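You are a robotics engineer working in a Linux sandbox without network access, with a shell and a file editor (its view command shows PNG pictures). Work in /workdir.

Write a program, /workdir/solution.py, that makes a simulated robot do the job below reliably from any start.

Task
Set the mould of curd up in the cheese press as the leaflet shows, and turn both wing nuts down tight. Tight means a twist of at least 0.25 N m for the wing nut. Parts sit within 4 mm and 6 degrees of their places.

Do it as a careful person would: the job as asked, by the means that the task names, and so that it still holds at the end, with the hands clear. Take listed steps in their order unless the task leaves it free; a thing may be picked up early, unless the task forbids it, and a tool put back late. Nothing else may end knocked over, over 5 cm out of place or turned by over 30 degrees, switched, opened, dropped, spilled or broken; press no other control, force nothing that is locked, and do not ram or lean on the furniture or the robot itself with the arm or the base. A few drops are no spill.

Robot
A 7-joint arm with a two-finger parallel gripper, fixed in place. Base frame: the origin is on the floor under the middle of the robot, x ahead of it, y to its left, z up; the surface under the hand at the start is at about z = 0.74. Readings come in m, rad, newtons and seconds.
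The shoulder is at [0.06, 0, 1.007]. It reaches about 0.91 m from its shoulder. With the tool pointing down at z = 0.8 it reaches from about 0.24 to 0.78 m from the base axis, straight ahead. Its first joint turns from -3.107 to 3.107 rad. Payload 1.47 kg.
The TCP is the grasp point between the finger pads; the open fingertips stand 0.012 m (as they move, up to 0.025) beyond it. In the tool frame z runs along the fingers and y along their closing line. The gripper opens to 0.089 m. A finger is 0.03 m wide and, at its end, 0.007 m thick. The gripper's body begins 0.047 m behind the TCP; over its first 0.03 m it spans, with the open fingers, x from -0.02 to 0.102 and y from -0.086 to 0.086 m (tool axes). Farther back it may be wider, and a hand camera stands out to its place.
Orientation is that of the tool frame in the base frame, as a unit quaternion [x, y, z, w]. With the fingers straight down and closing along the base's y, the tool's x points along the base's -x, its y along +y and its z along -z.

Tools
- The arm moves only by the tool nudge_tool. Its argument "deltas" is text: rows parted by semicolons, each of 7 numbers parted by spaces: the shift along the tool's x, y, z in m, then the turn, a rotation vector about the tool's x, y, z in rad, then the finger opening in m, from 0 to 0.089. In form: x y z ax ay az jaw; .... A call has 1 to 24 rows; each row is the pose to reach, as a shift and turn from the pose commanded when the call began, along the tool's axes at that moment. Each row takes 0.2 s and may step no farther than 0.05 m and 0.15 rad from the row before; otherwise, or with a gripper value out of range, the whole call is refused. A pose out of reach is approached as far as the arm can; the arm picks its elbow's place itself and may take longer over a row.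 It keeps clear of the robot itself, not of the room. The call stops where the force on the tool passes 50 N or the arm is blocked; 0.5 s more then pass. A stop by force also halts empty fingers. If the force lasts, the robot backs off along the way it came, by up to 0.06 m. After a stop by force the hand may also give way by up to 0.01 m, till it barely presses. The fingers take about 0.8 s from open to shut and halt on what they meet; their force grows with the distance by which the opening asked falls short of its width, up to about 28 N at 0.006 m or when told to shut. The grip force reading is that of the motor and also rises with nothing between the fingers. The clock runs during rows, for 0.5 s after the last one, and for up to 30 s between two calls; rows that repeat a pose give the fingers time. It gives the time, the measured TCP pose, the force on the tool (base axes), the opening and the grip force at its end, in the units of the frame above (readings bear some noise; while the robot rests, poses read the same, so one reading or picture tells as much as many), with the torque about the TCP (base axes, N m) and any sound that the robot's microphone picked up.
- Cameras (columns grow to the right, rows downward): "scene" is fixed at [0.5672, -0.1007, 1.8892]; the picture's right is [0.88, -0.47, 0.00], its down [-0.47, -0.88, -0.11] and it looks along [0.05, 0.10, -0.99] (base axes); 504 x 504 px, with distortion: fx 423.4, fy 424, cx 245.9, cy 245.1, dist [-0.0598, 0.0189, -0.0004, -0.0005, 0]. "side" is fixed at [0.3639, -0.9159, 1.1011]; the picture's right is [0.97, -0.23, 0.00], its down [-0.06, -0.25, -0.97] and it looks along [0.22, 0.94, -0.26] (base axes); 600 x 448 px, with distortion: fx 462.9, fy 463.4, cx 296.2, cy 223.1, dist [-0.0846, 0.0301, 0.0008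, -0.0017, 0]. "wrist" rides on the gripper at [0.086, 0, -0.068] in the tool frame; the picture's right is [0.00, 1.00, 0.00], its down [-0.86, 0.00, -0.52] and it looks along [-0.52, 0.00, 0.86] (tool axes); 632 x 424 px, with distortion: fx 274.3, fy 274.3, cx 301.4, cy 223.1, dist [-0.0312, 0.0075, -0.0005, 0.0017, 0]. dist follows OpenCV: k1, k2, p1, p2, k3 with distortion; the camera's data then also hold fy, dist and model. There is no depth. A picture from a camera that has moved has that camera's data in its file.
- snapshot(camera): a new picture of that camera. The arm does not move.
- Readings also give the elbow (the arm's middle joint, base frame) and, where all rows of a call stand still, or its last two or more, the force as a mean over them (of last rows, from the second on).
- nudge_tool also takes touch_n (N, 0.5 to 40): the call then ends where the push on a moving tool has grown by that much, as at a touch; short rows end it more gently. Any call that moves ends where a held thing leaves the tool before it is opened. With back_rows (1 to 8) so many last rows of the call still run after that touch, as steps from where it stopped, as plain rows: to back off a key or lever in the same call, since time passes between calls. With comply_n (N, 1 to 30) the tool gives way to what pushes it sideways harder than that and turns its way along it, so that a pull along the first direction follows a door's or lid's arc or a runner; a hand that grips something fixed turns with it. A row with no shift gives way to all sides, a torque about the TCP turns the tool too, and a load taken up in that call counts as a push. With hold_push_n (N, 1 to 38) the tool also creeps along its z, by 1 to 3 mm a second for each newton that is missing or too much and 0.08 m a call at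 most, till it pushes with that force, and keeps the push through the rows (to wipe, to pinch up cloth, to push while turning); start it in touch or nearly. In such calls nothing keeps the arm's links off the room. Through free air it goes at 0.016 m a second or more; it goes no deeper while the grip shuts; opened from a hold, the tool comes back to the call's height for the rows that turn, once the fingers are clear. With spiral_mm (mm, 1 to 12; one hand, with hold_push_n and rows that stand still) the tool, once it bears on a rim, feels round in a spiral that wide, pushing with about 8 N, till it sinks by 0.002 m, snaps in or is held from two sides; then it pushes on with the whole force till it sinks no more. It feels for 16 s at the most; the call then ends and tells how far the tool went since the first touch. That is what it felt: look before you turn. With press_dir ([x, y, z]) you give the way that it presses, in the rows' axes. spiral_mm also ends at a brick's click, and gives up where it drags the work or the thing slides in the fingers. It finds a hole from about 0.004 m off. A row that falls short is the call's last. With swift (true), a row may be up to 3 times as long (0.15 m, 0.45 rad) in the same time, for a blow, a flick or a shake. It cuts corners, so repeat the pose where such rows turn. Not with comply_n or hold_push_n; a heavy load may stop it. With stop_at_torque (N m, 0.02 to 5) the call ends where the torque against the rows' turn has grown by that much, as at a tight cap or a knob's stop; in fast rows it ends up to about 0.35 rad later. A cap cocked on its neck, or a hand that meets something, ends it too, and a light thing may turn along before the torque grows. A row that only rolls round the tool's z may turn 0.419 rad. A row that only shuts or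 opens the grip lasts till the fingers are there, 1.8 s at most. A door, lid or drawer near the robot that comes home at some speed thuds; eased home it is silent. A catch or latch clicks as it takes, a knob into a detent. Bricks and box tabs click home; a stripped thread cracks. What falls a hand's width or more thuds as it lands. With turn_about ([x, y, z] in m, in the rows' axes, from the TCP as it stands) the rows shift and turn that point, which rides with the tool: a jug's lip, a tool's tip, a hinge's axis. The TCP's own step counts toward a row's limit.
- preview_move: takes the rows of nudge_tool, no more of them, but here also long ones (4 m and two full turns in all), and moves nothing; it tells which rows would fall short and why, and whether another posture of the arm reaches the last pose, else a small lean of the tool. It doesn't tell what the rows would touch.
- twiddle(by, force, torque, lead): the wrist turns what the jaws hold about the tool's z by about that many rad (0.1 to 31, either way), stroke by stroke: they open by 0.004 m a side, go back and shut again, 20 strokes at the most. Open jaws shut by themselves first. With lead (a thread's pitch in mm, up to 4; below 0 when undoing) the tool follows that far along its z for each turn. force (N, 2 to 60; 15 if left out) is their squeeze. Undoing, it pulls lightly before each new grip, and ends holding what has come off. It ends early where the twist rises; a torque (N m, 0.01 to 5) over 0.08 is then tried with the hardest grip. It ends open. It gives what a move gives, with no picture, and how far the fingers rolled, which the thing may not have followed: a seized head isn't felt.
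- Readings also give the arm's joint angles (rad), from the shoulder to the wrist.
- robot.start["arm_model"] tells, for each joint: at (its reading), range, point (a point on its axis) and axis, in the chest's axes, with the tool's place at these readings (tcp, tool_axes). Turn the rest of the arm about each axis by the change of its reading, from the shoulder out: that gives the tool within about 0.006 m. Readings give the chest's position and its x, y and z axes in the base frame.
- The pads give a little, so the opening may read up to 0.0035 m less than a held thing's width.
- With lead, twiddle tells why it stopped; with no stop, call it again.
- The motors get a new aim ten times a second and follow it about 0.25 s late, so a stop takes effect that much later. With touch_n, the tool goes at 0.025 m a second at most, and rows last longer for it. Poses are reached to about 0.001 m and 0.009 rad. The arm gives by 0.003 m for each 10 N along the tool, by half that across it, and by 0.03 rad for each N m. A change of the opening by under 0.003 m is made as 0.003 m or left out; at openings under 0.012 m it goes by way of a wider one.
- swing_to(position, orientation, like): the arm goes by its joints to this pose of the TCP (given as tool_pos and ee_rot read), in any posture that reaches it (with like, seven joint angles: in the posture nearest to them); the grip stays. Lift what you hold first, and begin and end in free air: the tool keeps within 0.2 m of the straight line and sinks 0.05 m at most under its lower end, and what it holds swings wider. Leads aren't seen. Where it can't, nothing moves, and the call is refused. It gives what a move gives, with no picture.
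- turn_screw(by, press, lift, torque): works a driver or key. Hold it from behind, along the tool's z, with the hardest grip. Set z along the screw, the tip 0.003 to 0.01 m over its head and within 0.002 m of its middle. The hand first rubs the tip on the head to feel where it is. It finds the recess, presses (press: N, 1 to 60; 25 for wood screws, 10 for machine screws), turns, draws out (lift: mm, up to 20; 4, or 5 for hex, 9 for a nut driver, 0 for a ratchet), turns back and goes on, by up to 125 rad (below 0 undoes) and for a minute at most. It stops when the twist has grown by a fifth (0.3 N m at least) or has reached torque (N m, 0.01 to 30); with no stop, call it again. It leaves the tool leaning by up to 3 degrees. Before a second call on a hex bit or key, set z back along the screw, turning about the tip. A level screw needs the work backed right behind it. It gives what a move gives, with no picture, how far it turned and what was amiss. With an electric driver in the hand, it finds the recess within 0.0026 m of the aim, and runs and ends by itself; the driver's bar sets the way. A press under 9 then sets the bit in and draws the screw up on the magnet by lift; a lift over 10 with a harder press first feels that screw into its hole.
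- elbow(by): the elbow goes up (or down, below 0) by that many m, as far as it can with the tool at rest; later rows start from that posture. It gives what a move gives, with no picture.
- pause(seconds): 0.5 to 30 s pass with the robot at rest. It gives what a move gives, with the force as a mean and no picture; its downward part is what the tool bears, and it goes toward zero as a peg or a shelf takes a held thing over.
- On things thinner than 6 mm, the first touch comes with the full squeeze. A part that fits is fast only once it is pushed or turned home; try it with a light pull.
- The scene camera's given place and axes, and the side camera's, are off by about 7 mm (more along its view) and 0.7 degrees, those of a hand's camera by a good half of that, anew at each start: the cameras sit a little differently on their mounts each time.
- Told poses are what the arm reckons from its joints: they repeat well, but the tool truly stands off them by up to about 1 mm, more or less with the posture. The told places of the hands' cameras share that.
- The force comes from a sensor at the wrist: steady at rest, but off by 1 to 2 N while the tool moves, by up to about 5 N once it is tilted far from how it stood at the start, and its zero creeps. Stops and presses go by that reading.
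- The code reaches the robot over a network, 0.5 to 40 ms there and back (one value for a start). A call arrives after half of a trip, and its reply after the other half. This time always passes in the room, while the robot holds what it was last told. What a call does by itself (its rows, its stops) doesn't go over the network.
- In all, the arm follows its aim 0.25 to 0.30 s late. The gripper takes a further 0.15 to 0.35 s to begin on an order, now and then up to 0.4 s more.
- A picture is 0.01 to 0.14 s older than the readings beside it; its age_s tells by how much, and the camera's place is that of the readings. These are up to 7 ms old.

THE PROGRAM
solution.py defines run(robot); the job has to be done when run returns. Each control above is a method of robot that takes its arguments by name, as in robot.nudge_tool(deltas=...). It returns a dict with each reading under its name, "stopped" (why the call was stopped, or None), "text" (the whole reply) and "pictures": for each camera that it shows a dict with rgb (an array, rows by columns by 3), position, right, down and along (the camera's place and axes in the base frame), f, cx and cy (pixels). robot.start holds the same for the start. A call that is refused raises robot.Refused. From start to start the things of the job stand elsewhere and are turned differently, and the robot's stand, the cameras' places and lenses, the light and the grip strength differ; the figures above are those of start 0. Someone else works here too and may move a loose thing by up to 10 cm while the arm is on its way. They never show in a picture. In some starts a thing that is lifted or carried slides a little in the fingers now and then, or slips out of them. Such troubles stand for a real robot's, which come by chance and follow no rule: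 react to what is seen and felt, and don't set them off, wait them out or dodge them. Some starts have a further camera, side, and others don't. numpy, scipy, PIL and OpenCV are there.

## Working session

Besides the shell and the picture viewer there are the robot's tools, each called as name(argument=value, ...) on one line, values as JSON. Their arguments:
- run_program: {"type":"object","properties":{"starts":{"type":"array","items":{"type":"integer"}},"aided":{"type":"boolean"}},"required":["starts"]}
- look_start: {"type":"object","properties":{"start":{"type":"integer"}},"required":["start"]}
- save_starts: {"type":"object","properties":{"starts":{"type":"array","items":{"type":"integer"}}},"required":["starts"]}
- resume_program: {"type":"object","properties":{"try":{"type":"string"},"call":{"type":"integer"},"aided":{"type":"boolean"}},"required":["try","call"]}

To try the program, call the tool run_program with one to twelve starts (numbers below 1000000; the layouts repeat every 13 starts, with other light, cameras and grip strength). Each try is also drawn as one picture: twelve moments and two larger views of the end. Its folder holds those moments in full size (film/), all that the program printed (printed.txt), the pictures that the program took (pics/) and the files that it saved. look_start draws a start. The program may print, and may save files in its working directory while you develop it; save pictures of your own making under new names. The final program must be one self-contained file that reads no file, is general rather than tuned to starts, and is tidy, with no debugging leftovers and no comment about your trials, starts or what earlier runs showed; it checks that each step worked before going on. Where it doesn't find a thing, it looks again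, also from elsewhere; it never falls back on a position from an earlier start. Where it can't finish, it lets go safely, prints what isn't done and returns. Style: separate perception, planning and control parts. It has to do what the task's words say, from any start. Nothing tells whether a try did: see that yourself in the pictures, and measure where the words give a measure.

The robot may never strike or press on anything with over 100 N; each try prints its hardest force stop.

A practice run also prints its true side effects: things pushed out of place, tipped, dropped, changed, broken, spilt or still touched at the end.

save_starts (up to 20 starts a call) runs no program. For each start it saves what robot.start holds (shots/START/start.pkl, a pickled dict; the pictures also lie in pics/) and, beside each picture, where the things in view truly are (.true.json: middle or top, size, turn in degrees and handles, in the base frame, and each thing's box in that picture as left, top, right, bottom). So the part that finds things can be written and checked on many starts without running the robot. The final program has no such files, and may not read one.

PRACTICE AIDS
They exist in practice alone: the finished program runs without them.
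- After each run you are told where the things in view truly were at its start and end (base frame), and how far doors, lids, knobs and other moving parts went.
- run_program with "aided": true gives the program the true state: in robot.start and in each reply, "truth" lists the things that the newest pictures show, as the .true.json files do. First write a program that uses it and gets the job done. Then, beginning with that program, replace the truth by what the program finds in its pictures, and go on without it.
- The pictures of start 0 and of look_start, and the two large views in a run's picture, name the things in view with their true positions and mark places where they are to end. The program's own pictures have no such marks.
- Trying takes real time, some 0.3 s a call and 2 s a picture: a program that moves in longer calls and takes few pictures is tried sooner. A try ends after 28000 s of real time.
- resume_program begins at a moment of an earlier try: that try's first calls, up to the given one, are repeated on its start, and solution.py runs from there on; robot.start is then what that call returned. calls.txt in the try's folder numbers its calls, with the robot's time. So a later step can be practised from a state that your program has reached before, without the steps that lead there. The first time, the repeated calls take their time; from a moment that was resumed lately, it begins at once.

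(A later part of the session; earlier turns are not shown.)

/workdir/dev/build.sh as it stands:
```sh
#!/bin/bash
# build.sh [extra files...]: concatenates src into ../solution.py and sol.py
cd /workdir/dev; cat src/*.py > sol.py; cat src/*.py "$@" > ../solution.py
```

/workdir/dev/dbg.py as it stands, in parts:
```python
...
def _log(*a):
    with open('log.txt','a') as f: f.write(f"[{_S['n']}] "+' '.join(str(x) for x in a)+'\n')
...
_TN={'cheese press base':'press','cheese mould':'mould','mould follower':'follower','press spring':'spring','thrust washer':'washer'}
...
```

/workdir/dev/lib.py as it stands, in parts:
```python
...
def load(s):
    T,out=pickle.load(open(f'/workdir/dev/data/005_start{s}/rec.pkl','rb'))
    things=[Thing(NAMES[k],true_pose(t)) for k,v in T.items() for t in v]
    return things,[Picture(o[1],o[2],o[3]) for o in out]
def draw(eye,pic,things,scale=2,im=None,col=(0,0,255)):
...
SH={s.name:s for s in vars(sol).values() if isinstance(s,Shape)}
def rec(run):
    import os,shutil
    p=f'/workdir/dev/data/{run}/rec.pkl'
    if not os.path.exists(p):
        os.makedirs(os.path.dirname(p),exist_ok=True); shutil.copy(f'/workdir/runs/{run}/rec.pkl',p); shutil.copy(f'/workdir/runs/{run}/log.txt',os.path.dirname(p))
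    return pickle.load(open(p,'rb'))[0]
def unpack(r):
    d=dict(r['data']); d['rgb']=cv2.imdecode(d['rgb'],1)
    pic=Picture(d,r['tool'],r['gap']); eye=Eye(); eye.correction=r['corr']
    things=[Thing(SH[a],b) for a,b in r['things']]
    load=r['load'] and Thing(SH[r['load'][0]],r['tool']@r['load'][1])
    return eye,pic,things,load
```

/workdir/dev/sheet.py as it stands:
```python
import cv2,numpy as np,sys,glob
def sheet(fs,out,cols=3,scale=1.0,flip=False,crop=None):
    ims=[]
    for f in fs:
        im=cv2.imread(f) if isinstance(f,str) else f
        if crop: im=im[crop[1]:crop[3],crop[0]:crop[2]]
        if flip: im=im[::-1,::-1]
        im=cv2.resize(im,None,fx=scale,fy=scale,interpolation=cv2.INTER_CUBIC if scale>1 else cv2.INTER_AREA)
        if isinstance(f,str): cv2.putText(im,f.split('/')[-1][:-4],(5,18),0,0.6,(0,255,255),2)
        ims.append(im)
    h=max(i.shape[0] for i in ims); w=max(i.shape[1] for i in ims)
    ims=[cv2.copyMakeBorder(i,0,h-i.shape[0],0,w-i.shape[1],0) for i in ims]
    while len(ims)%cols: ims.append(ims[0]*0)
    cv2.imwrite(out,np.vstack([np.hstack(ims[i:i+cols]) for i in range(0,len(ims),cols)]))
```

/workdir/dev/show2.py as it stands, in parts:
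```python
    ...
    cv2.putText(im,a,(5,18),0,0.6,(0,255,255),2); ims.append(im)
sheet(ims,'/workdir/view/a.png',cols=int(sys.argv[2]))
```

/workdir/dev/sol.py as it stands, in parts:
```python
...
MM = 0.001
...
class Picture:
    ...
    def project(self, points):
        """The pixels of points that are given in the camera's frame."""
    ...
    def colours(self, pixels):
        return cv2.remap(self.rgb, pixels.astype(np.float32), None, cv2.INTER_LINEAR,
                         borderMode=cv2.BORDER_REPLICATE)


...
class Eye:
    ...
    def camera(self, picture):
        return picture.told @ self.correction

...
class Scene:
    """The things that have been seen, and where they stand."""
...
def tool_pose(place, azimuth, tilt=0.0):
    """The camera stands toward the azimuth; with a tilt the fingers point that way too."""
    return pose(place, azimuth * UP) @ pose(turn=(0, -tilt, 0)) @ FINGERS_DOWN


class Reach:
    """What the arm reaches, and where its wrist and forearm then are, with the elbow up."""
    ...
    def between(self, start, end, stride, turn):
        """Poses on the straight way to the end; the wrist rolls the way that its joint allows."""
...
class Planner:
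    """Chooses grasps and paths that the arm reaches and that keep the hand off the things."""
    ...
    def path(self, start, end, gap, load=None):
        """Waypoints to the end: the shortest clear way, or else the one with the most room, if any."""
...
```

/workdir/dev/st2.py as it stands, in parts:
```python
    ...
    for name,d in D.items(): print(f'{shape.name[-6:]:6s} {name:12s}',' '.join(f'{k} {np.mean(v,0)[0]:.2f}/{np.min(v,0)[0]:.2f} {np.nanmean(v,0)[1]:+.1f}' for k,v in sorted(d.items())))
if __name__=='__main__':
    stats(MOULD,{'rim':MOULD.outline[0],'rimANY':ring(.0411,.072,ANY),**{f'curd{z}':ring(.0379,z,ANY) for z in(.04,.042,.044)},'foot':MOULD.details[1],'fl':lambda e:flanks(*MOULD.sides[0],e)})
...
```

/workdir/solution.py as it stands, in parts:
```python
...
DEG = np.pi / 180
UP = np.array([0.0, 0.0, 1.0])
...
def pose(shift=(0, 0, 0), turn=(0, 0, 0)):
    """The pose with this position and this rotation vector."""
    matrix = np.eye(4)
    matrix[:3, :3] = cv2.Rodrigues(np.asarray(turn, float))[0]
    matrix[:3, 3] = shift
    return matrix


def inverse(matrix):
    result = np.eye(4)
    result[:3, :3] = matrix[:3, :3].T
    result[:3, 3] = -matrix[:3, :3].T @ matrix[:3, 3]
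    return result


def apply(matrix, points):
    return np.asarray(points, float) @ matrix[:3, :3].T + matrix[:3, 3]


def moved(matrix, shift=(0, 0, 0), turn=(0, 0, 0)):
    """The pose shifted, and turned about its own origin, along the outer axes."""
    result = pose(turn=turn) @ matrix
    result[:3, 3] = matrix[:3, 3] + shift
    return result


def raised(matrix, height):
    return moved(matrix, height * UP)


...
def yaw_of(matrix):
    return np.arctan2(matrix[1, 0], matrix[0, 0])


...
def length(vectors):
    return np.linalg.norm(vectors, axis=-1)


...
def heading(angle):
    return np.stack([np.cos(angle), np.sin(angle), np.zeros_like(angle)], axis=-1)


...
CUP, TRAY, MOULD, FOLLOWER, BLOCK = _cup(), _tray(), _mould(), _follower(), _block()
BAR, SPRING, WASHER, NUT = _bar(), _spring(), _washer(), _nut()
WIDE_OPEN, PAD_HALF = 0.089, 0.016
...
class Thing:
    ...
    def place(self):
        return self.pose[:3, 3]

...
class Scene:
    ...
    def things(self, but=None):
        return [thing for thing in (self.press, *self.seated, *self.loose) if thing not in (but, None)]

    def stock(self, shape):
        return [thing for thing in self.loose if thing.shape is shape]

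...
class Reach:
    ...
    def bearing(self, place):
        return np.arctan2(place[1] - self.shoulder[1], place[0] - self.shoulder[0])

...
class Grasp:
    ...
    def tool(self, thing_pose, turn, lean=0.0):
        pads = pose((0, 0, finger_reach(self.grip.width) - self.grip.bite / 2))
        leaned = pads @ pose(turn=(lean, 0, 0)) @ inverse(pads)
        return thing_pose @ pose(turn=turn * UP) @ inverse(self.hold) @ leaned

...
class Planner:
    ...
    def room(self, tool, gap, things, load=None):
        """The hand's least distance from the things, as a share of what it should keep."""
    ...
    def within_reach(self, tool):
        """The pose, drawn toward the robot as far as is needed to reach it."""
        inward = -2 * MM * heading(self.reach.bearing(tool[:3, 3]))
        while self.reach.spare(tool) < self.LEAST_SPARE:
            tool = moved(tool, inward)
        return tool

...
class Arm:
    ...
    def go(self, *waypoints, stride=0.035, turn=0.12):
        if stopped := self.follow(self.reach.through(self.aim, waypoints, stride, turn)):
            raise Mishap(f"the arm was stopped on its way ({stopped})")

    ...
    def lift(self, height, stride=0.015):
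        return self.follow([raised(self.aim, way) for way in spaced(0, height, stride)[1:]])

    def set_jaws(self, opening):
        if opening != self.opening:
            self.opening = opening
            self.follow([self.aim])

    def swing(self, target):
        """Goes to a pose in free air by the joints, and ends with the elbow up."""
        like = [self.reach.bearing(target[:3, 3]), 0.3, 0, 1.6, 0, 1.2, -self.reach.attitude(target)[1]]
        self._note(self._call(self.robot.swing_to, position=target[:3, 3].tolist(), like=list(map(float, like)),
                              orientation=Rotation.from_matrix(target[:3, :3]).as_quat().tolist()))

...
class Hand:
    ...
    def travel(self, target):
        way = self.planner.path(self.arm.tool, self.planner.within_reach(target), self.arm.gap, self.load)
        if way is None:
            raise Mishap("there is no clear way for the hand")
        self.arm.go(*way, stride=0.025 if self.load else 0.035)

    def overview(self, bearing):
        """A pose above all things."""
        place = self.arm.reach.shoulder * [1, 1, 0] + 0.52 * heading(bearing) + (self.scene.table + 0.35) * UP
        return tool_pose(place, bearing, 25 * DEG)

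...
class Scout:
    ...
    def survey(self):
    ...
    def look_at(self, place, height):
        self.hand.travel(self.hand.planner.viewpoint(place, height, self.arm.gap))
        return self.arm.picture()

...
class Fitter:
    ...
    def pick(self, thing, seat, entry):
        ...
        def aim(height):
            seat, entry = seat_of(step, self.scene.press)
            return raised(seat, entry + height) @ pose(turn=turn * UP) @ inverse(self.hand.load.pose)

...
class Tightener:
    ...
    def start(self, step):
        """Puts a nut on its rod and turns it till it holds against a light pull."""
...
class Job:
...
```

```bash
cd /workdir/dev && cat > d1.py <<'EOF'

def _run(robot):
    job=Job(robot); hand,arm,scene,fit,scout=job.hand,job.hand.arm,job.hand.scene,job.fitter,job.scout
    rng=np.random.default_rng(int(abs(robot.start['tool_pos'][1])*1e4)+int(robot.start['pictures']['wrist']['f']*100))
    scout.survey()
    plan=[(CUP,1),(BLOCK,1),(FOLLOWER,0),(BAR,0),(SPRING,2),(SPRING,2),(WASHER,2),(NUT,2),(NUT,2),(TRAY,0),(MOULD,0)]
    for shape,mode in plan:
      try:
        _S['step']=shape.name; _log('=====',shape.name)
        if abs(arm.joints[2])>0.8 or arm.joints[5]<0.15 or abs(arm.joints[4])>1.2:
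            arm.go(hand.planner.within_reach(raised(arm.aim,1.1-arm.aim[2,3]))); arm.swing(hand.overview(arm.reach.bearing(arm.tool[:3,3])))
        th=min([t for t in scene.stock(shape) if not hasattr(t,'used')],key=lambda t:length(t.place[:2]))
        src=th.place.copy()
        fit.pick(th,pose(0.5*heading(arm.reach.bearing(src))+1.05*UP,yaw_of(th.pose)*UP),0.0)
        P=scene.press.pose; side=np.sign(apply(inverse(P),src)[0])
        if mode==0:
            edge=0.108+rng.uniform(0.004,0.012)
            spot=apply(P,(side*rng.uniform(0.06,0.1),-0.122-rng.uniform(0.005,0.015),0.05)) if shape is not TRAY else apply(P,(side*0.125,-0.1,0.08))
        else:
            f=rng.uniform(0.2,1); spot=f*apply(P,(side*0.16,-0.08,0))+(1-f)*src; spot[2]=scene.table+(rng.uniform(0.08,0.22) if mode==2 else 0.1)
        held=hand.held(); tgt=moved(arm.aim,spot-held.place)
        hand.travel(tgt)
        if mode==1 or shape is NUT and rng.random()<0.7:
            t=arm.aim@pose(turn=(0,1.0 if mode==1 else 0.7,0))
            if hand.planner.room(t,arm.gap,scene.things())>0.9: arm.go(t)
        arm.set_jaws(WIDE_OPEN); hand.load=None
        scout.look_at(spot,0.18)
        known=[t.place[:2] for t in scene.stock(shape)]
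        def mine(): return [t for t in _S['truth'] if _TN.get(t['name'],t['name'])==shape.name and all(length(np.array(t['centre'][:2])-k)>0.015 for k in known)]
        if not mine(): _log('not in view'); continue
        t=min(mine(),key=lambda t:length(np.array(t['centre'][:2])-spot[:2])); c=np.array(t['centre'])
        _log('DROPPED',len(_PICS)-1,spot*1e3,t); print(shape.name[-5:],t['tilt'],end='; ')
        b=arm.reach.bearing(c); first=len(_PICS)-1
        for r,s in ((0.02,0.07),(-0.07,0),(0.02,-0.07)): scout.look_at(c+r*heading(b)+s*heading(b+np.pi/2),0.1)
        _PICS[first]['drop']=(shape.name,spot,t)
        new=Thing(shape,pose((c[0],c[1],c[2]-shape.height/2+0.005),t['yaw']*DEG*UP)); new.used=1; scene.loose.append(new)
      except (Mishap,ValueError) as e:
        _log('skip',e); arm.set_jaws(WIDE_OPEN); hand.load=None; arm.lift(0.05)
EOF
./build.sh dbg.py d1.py; python3 -c "import ast;ast.parse(open('/workdir/solution.py').read())"
```

```text
(no output)
```

run_program(starts=[2,3,5,6,7,8], aided=true)

```text
start 2: the program ran to its end; ended at 354 s after 265 calls; force stops 0; side effects: none; picture: runs/013_start2/film.png
truly, at the start (base frame, m): cheese press base middle [0.62, 0.09, 0.864], turned -74.0 degrees; whey cup middle [0.43, 0.242, 0.757], turned -81.0 degrees; whey tray middle [0.649, 0.316, 0.749], turned -80.0 degrees; cheese mould middle [0.681, 0.477, 0.776], turned -117.0 degrees; mould follower middle [0.408, 0.335, 0.758], turned -69.0 degrees; pusher block middle [0.447, 0.494, 0.764], turned -96.0 degrees; press bar middle [0.485, -0.178, 0.748], turned -100.0 degrees; press spring middle [0.707, -0.093, 0.768], turned -85.0 degrees; thrust washer middle [0.667, -0.121, 0.752], turned -85.0 degrees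; press bar middle [0.58, -0.17, 0.748], turned -85.0 degrees; press spring middle [0.712, -0.147, 0.768], turned -85.0 degrees; thrust washer middle [0.672, -0.181, 0.752], turned -85.0 degrees; wing nut middle [0.723, -0.232, 0.761], turned -85.0 degrees; wing nut middle [0.681, -0.271, 0.761], turned -85.0 degrees; peg board middle [0.696, -0.179, 0.752], turned -85.0 degrees
truly, at the end (base frame, m): cheese press base middle [0.62, 0.09, 0.864], turned -74.0 degrees; whey cup middle [0.573, 0.276, 0.757], turned -58.0 degrees; whey tray middle [0.649, 0.316, 0.749], turned -80.0 degrees; cheese mould middle [0.48, 0.122, 0.787], turned -170.0 degrees; mould follower middle [0.383, 0.103, 0.758], turned -58.0 degrees; pusher block middle [0.513, 0.498, 0.764], turned -95.0 degrees; press bar middle [0.509, -0.02, 0.748], turned -80.0 degrees; press spring middle [0.735, -0.014, 0.752], turned -142.0 degrees; thrust washer middle [0.586, -0.175, 0.76], turned 53.0 degrees; press bar middle [0.58, -0.17, 0.748], turned -85.0 degrees; press spring middle [0.665, -0.087, 0.76], turned -175.0 degrees; thrust washer middle [0.672, -0.181, 0.752], turned -85.0 degrees; wing nut middle [0.617, -0.08, 0.753], turned -86.0 degrees; wing nut middle [0.629, -0.137, 0.751], turned -85.0 degrees; peg board middle [0.696, -0.179, 0.752], turned -85.0 degrees
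y cup 0; lower 20; s bar 0; pring 90; pring 90; asher 180; g nut 90; g nut 0; mould 19;

start 3: the program ran to its end; ended at 388 s after 280 calls; force stops 0; side effects: none; picture: runs/013_start3/film.png
truly, at the start (base frame, m): cheese press base middle [0.558, 0.1, 0.864], turned -74.0 degrees; whey cup middle [0.392, 0.193, 0.757], turned -89.0 degrees; whey tray middle [0.626, 0.317, 0.749], turned -87.0 degrees; cheese mould middle [0.638, 0.454, 0.776], turned -74.0 degrees; mould follower middle [0.403, 0.359, 0.758], turned -123.0 degrees; pusher block middle [0.539, 0.464, 0.764], turned -74.0 degrees; press bar middle [0.468, -0.149, 0.748], turned -103.0 degrees; press spring middle [0.725, -0.094, 0.768], turned -79.0 degrees; thrust washer middle [0.688, -0.127, 0.752], turned -79.0 degrees; press bar middle [0.596, -0.176, 0.748], turned -96.0 degrees; press spring middle [0.735, -0.148, 0.768], turned -79.0 degrees; thrust washer middle [0.7, -0.186, 0.752], turned -79.0 degrees; wing nut middle [0.756, -0.231, 0.761], turned -79.0 degrees; wing nut middle [0.718, -0.274, 0.761], turned -79.0 degrees
truly, at the end (base frame, m): cheese press base middle [0.558, 0.1, 0.864], turned -74.0 degrees; whey cup middle [-0.174, 0.197, 0.022], turned -111.0 degrees; whey tray middle [0.407, 0.252, 0.749], turned -127.0 degrees; cheese mould middle [0.458, 0.167, 0.797], turned -104.0 degrees; mould follower middle [0.412, 0.13, 0.758], turned -124.0 degrees; pusher block middle [0.622, 0.587, 0.765], turned 63.0 degrees; press bar middle [0.461, -0.002, 0.748], turned -78.0 degrees; press spring middle [0.612, -0.05, 0.752], turned 172.0 degrees; thrust washer middle [0.547, -0.047, 0.744], turned -44.0 degrees; press bar middle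 [0.591, -0.177, 0.748], turned -94.0 degrees; press spring middle [0.684, 0.01, 0.76], turned 55.0 degrees; thrust washer middle [0.7, -0.186, 0.752], turned -79.0 degrees; wing nut middle [0.778, -0.164, 0.751], turned 5.0 degrees; wing nut middle [0.718, -0.273, 0.761], turned -79.0 degrees; peg board middle [0.724, -0.181, 0.752], turned -79.0 degrees
y cup 89; block 90; lower 21; s bar 0; pring 90; pring 180; asher 180; g nut 90;  tray 0; mould 14;

start 5: the program ran to its end; ended at 367 s after 276 calls; force stops 1, the hardest at 50 N; side effects: none; picture: runs/013_start5/film.png
truly, at the start (base frame, m): cheese press base middle [0.554, 0.201, 0.864], turned -91.0 degrees; whey cup middle [0.488, 0.393, 0.757], turned -73.0 degrees; whey tray middle [0.601, 0.446, 0.749], turned -77.0 degrees; cheese mould middle [0.617, 0.576, 0.776], turned -71.0 degrees; mould follower middle [0.387, 0.365, 0.758], turned -52.0 degrees; pusher block middle [0.46, 0.563, 0.764], turned -77.0 degrees; press bar middle [0.533, -0.098, 0.748], turned -46.0 degrees; press spring middle [0.732, 0.05, 0.768], turned -83.0 degrees; thrust washer middle [0.693, 0.02, 0.752], turned -83.0 degrees; press bar middle [0.63, -0.054, 0.748], turned -74.0 degrees; press spring middle [0.739, -0.005, 0.768], turned -83.0 degrees; thrust washer middle [0.701, -0.039, 0.752], turned -83.0 degrees; wing nut middle [0.753, -0.088, 0.761], turned -83.0 degrees; wing nut middle [0.713, -0.129, 0.761], turned -83.0 degrees
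truly, at the end (base frame, m): cheese press base middle [0.545, 0.199, 0.867], turned -96.0 degrees; whey cup middle [0.44, 0.455, 0.757], turned 179.0 degrees; whey tray middle [0.601, 0.445, 0.749], turned -77.0 degrees; cheese mould middle [0.463, 0.356, 0.786], turned -105.0 degrees; mould follower middle [0.416, 0.285, 0.758], turned -51.0 degrees; pusher block middle [0.535, 0.516, 0.764], turned -118.0 degrees; press bar middle [0.359, 0.098, 0.748], turned -54.0 degrees; press spring middle [0.669, 0.104, 0.752], turned -42.0 degrees; thrust washer middle [0.596, 0.068, 0.744], turned 130.0 degrees; press bar middle [0.623, -0.058, 0.748], turned -68.0 degrees; press spring middle [0.648, 0.024, 0.752], turned -127.0 degrees; thrust washer middle [0.701, -0.039, 0.752], turned -83.0 degrees; wing nut middle [0.566, -0.108, 0.75], turned -97.0 degrees; wing nut middle [0.631, -0.066, 0.769], turned -82.0 degrees; peg board middle [0.725, -0.037, 0.752], turned -83.0 degrees
y cup 89; block 0; lower 0; s bar 11; pring 90; pring 90; asher 180; g nut 0; g nut 124; mould 15;

start 6: the program ran to its end; ended at 400 s after 285 calls; force stops 0; side effects: none; picture: runs/013_start6/film.png
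truly, at the start (base frame, m): cheese press base middle [0.573, 0.094, 0.864], turned -86.0 degrees; whey cup middle [0.524, 0.247, 0.757], turned -101.0 degrees; whey tray middle [0.677, 0.327, 0.749], turned -93.0 degrees; cheese mould middle [0.644, 0.451, 0.776], turned -87.0 degrees; mould follower middle [0.398, 0.275, 0.758], turned -105.0 degrees; pusher block middle [0.529, 0.509, 0.764], turned -59.0 degrees; press bar middle [0.441, -0.144, 0.748], turned -96.0 degrees; press spring middle [0.723, -0.078, 0.768], turned -91.0 degrees; thrust washer middle [0.681, -0.103, 0.752], turned -91.0 degrees; press bar middle [0.548, -0.169, 0.748], turned -68.0 degrees; press spring middle [0.723, -0.133, 0.768], turned -91.0 degrees; thrust washer middle [0.68, -0.163, 0.752], turned -91.0 degrees; wing nut middle [0.726, -0.218, 0.761], turned -91.0 degrees; wing nut middle [0.68, -0.253, 0.761], turned -91.0 degrees
truly, at the end (base frame, m): cheese press base middle [0.573, 0.094, 0.864], turned -86.0 degrees; whey cup middle [0.566, 0.274, 0.757], turned -124.0 degrees; whey tray middle [0.485, 0.22, 0.772], turned -98.0 degrees; cheese mould middle [0.42, 0.126, 0.79], turned -46.0 degrees; mould follower middle [0.414, 0.19, 0.758], turned -96.0 degrees; pusher block middle [0.564, 0.431, 0.764], turned -65.0 degrees; press bar middle [0.425, -0.013, 0.757], turned -96.0 degrees; press spring middle [0.593, -0.03, 0.762], turned -107.0 degrees; thrust washer middle [0.563, -0.108, 0.744], turned 116.0 degrees; press bar middle [0.546, -0.169, 0.748], turned -66.0 degrees; press spring middle [0.637, -0.062, 0.752], turned 93.0 degrees; thrust washer middle [0.681, -0.163, 0.752], turned -91.0 degrees; wing nut middle [0.572, -0.109, 0.761], turned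 -94.0 degrees; wing nut middle [0.458, -0.075, 0.753], turned 6.0 degrees
y cup 0; block 0; lower 17; s bar 90; pring 50; pring 90; g nut 0; g nut 0;  tray 9; mould 26;

start 7: the program ran to its end; ended at 376 s after 269 calls; force stops 0; side effects: press pusher on the floor; picture: runs/013_start7/film.png
truly, at the start (base frame, m): cheese press base middle [0.579, -0.053, 0.864], turned -103.0 degrees; whey cup middle [0.43, 0.064, 0.757], turned -113.0 degrees; whey tray middle [0.728, 0.147, 0.749], turned -121.0 degrees; cheese mould middle [0.773, 0.31, 0.776], turned -106.0 degrees; mould follower middle [0.576, 0.236, 0.758], turned -91.0 degrees; pusher block middle [0.477, 0.262, 0.764], turned -75.0 degrees; press bar middle [0.352, -0.221, 0.748], turned -65.0 degrees; press spring middle [0.668, -0.274, 0.768], turned -100.0 degrees; thrust washer middle [0.622, -0.291, 0.752], turned -100.0 degrees; press bar middle [0.52, -0.327, 0.748], turned -89.0 degrees; press spring middle [0.659, -0.328, 0.768], turned -100.0 degrees; thrust washer middle [0.612, -0.35, 0.752], turned -100.0 degrees; wing nut middle [0.648, -0.412, 0.761], turned -100.0 degrees; wing nut middle [0.598, -0.439, 0.761], turned -100.0 degrees
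truly, at the end (base frame, m): cheese press base middle [0.579, -0.053, 0.864], turned -103.0 degrees; whey cup middle [0.411, 0.186, 0.757], turned -125.0 degrees; whey tray middle [0.524, 0.095, 0.764], turned -113.0 degrees; cheese mould middle [0.407, 0.119, 0.776], turned -142.0 degrees; mould follower middle [0.456, 0.032, 0.758], turned -140.0 degrees; pusher block middle [0.625, 0.752, 0.025], turned 101.0 degrees; press bar middle [0.351, -0.221, 0.748], turned -65.0 degrees; press spring middle [0.583, -0.198, 0.752], turned -14.0 degrees; thrust washer middle [0.529, -0.177, 0.744], turned 91.0 degrees; press bar middle [0.519, -0.327, 0.748], turned -90.0 degrees; press spring middle [0.661, -0.18, 0.752], turned -45.0 degrees; thrust washer middle [0.612, -0.35, 0.752], turned -100.0 degrees; wing nut middle [0.416, -0.166, 0.751], turned 175.0 degrees; wing nut middle [0.515, -0.236, 0.769], turned -95.0 degrees
block 90; lower 20; pring 90; pring 90; asher 0; g nut 0; g nut 90;  tray 15; mould 0;

start 8: the program ran to its end; ended at 406 s after 299 calls; force stops 0; side effects: none; picture: runs/013_start8/film.png
truly, at the start (base frame, m): cheese press base middle [0.591, -0.042, 0.864], turned -101.0 degrees; whey cup middle [0.428, 0.111, 0.757], turned -70.0 degrees; whey tray middle [0.814, 0.101, 0.749], turned -135.0 degrees; cheese mould middle [0.72, 0.27, 0.776], turned -95.0 degrees; mould follower middle [0.659, 0.15, 0.758], turned -98.0 degrees; pusher block middle [0.494, 0.368, 0.764], turned -129.0 degrees; press bar middle [0.377, -0.165, 0.748], turned -70.0 degrees; press spring middle [0.651, -0.241, 0.768], turned -101.0 degrees; thrust washer middle [0.605, -0.258, 0.752], turned -101.0 degrees; press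 bar middle [0.477, -0.302, 0.748], turned -105.0 degrees; press spring middle [0.641, -0.295, 0.768], turned -101.0 degrees; thrust washer middle [0.594, -0.317, 0.752], turned -101.0 degrees; wing nut middle [0.628, -0.38, 0.761], turned -101.0 degrees; wing nut middle [0.577, -0.405, 0.761], turned -101.0 degrees; peg board middle [0.617, -0.321, 0.752], turned -101.0 degrees
truly, at the end (base frame, m): cheese press base middle [0.591, -0.042, 0.864], turned -101.0 degrees; whey cup middle [0.547, 0.129, 0.757], turned -65.0 degrees; whey tray middle [0.525, 0.103, 0.78], turned -126.0 degrees; cheese mould middle [0.452, 0.03, 0.783], turned -102.0 degrees; mould follower middle [0.401, 0.073, 0.758], turned -128.0 degrees; pusher block middle [0.587, 0.225, 0.764], turned -120.0 degrees; press bar middle [0.455, -0.074, 0.763], turned -49.0 degrees; press spring middle [0.599, -0.177, 0.751], turned 30.0 degrees; thrust washer middle [0.531, -0.188, 0.744], turned -92.0 degrees; press bar middle [0.476, -0.302, 0.748], turned -105.0 degrees; press spring middle [0.627, -0.199, 0.757], turned 171.0 degrees; thrust washer middle [0.594, -0.317, 0.752], turned -101.0 degrees; wing nut middle [0.422, -0.228, 0.751], turned -105.0 degrees; wing nut middle [0.473, -0.507, 0.753], turned 107.0 degrees
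y cup 0; block 0; lower 26; s bar 15; pring 90; pring 109; asher 180; g nut 0; g nut 90;  tray 8; mould 11;
```

```bash
cd /workdir/dev && cat > drops.py <<'EOF'
from lib import *
import glob
def drops(prefixes=('013',)):
    out=[]
    for pre in prefixes:
      for run in sorted({x.split('/')[-1] for x in glob.glob(f'/workdir/runs/{pre}_*')+glob.glob(f'/workdir/dev/data/{pre}_*')}):
        R=rec(run)
        for i,r in enumerate(R):
            if 'drop' in r: out.append((f"{run.replace('_start','s')}:{i}",SH[r['drop'][0]],r['drop'][1],r['drop'][2],R[i:i+4]))
    return out
def crop(eye,pic,c,half=45,sc=2,im=None):
    if im is None: im=draw(eye,pic,[],sc)
    u=pic.project(apply(inverse(eye.camera(pic)),c))*sc
    return cv2.getRectSubPix(im,(2*half*sc,)*2,(float(u[0]),float(u[1])))
if __name__=='__main__':
    ims=[]
    for tag,shape,spot,t,rs in drops():
        if t['tilt'] in(0,180): continue
        eye,pic,_,_=unpack(rs[2]); im=crop(eye,pic,t['centre'],*( (45,2) if shape.radius<0.03 else (90,1)))
        cv2.putText(im,f"{tag[3:]} {t['tilt']} d{length(spot[:2]-t['centre'][:2])*100:.0f}",(2,12),0,0.45,(0,255,255),1); ims.append(im)
    sheet(ims,'/workdir/view/a.png',cols=8)
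EOF
python3 drops.py; grep -B6 -A2 'passes\|50 N' ../runs/013_start5/log.txt | sed 's/ M \[[^]]*\]//' | cut -c1-220 | head -20
```

```text
[250] ===== whey tray
[251]     nudge 8  -> [ 513.5 -158.9 1100.1] F [1.  0.1 0.6] gap 88.8 t 332 J [ 0.2 -0.4 -0.4  2.1 -0.2  0.9  0.2] 
[252]     swing 1  -> [ 551.  -172.2 1089.7] F [1.1 0.  0.9] gap 88.8 t 334 J [-0.3 -0.2 -0.   2.  -0.   0.8  0. ] 
[252] grasp whey tray tilt 35 lean 0 roll -0.5 spare 188 0.0s
[252] path [array([ 551., -172., 1090.]), array([536., 431., 851.]), array([536., 431., 827.])] 0.1s
[253]     nudge 21  -> [544.6 170.5 955. ] F [ 0.4 -0.2  1. ] gap 88.8 t 337 J [-0.1 -0.1  0.5  2.4 -0.3  0.4  0.7] STOP stopped in row 14: the force on the tool passed its limit at
[253] MISHAP the arm was stopped on its way (stopped in row 14: the force on the tool passed its limit at 50 N (the readings are from after the stop); the commanded pose is now the measured one)
[253] skip the arm was stopped on its way (stopped in row 14: the force on the tool passed its limit at 50 N (the readings are from after the stop); the commanded pose is now the measured one)
[254]     nudge 4  -> [ 544.5  170.7 1004.9] F [1.1 0.1 1.2] gap 88.8 t 338 J [-0.1 -0.2  0.5  2.3 -0.2  0.5  0.6] 
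[254] ===== mould
```

View /workdir/view/a.png

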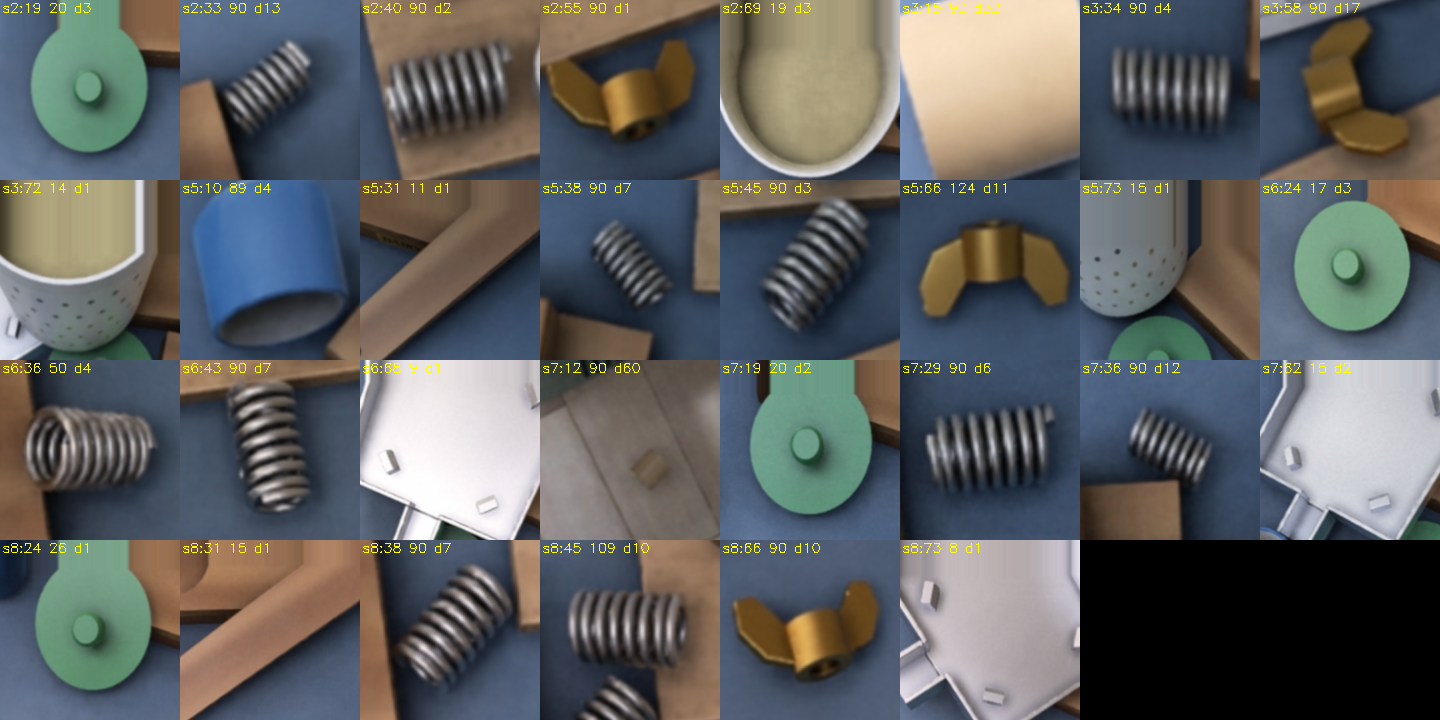

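```bash
cd /workdir/dev && grep 'calibrate' ../runs/013_start5/log.txt; python3 - <<'EOF'
from lib import *
R=rec('013_start5'); r=[x for x in R if x['n']<=250][-1]
eye,pic,things,_=unpack(r); print(things[0].shape.name,things[0].place,yaw_of(things[0].pose)/DEG,[t for t in r['truth'] if 'base' in t['name']])
st=pickle.load(open('/workdir/shots/5/start.pkl','rb'))
sc=Scene(eye,0.74); sc.press=things[0]; sc.loose=things[1:]; pl=Planner(Reach(st),sc)
a=tool_pose((.551,-.172,1.09),pl.reach.bearing((.551,-.172)),25*DEG); b=tool_pose((.536,.431,.851),pl.reach.bearing((.536,.431))-0.5,35*DEG)
for t in pl.reach.between(a,b,0.015,0.15)[14:32]: print(t[:3,3]*1e3,round(pl.room(t,0.0888,things),2))
print(pl.path(a,raised(b,-0.024),0.0888) and [x[:3,3] for x in pl.path(a,raised(b,-0.024),0.0888)])
EOF
```

```text
[13] calibrate [  0.4   1.9 -10.7] r[-0.1 -0.3  0. ] 0.88  err[ 0.1  0.4 -0.7] yaw 0.2
press [0.58 0.2  0.74] -90.83382831892148 [{'name': 'cheese press base', 'centre': [0.54, 0.197, 0.867], 'size': [0.216, 0.184, 0.247], 'yaw': -98.0, 'tilt': 2, 'foot_top_z': [0.74, 0.993]}]
[ 545.89   33.57 1008.52] 1.0
[ 545.55   47.27 1003.09] 1.0
[545.2   60.98 997.66] 1.0
[544.86  74.68 992.23] 1.0
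[544.52  88.39 986.8 ] 1.0
[544.18 102.09 981.36] 1.0
[543.84 115.8  975.93] 1.0
[543.5 129.5 970.5] 1.0
[543.16 143.2  965.07] 1.0
[542.82 156.91 959.64] 1.0
[542.48 170.61 954.2 ] 1.0
[542.14 184.32 948.77] 1.0
[541.8  198.02 943.34] 1.0
[541.45 211.73 937.91] 1.0
[541.11 225.43 932.48] 1.0
[540.77 239.14 927.05] 1.0
[540.43 252.84 921.61] 1.0
[540.09 266.55 916.18] 1.0
[array([ 0.55, -0.17,  1.09]), array([0.54, 0.43, 0.85]), array([0.54, 0.43, 0.83])]
```

```bash
cd /workdir/dev
cat > r1.py <<'EOF'
from drops import *
ims=[]
for tag,shape,spot,t,rs in drops():
    if tag[3:] not in('s2:55','s3:58','s8:66','s3:34','s7:29','s2:40'): continue
    c=np.array(t['centre']); best=min(rs,key=lambda r:(lambda e:length(e[:2]-c[:2])/(e[2]-c[2])+2*e[2])(np.array(r['data']['position'])))
    eye,pic,_,_=unpack(best); s=np.arange(-240,240)/7*MM
    P=pose(c,t['yaw']*DEG*UP); g=np.stack([*np.meshgrid(s,-s),np.zeros((480,480))],-1)
    im=np.uint8(pic.colours(pic.project(apply(inverse(eye.camera(pic))@P,g))))[...,::-1].copy()
    for k in range(-30,31,10):
        for j in range(-30,31,5): cv2.circle(im,(240+7*k,240+7*j),1,(0,0,255),-1); cv2.circle(im,(240+7*j,240+7*k),1,(0,0,255),-1)
    print(tag,t,apply(inverse(P),eye.camera(pic)[:3,3])*1e3); ims.append(im)
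sheet(ims,'/workdir/view/a.png',cols=3)
EOF
python3 r1.py
```

```text
013s2:40 {'name': 'press spring', 'centre': [0.665, -0.087, 0.76], 'size': [0.023, 0.023, 0.04], 'yaw': 4.0, 'tilt': 90, 'foot_top_z': [0.748, 0.771]} [-17.58 -18.04 263.16]
013s2:55 {'name': 'wing nut', 'centre': [0.629, -0.137, 0.751], 'size': [0.052, 0.021, 0.027], 'yaw': -85.0, 'tilt': 90, 'foot_top_z': [0.733, 0.768]} [ -6.65  -3.48 272.66]
013s3:34 {'name': 'press spring', 'centre': [0.59, -0.048, 0.752], 'size': [0.023, 0.023, 0.04], 'yaw': 169.0, 'tilt': 90, 'foot_top_z': [0.736, 0.767]} [-20.97  23.94 267.49]
013s3:58 {'name': 'wing nut', 'centre': [0.778, -0.164, 0.751], 'size': [0.052, 0.021, 0.027], 'yaw': 5.0, 'tilt': 90, 'foot_top_z': [0.732, 0.769]} [ 30.46  63.48 188.09]
013s7:29 {'name': 'press spring', 'centre': [0.583, -0.198, 0.752], 'size': [0.023, 0.023, 0.04], 'yaw': -14.0, 'tilt': 90, 'foot_top_z': [0.739, 0.765]} [  3.68 -65.38 184.74]
013s8:66 {'name': 'wing nut', 'centre': [0.422, -0.228, 0.751], 'size': [0.052, 0.021, 0.027], 'yaw': -105.0, 'tilt': 90, 'foot_top_z': [0.732, 0.769]} [-60.22  27.8  195.81]
```

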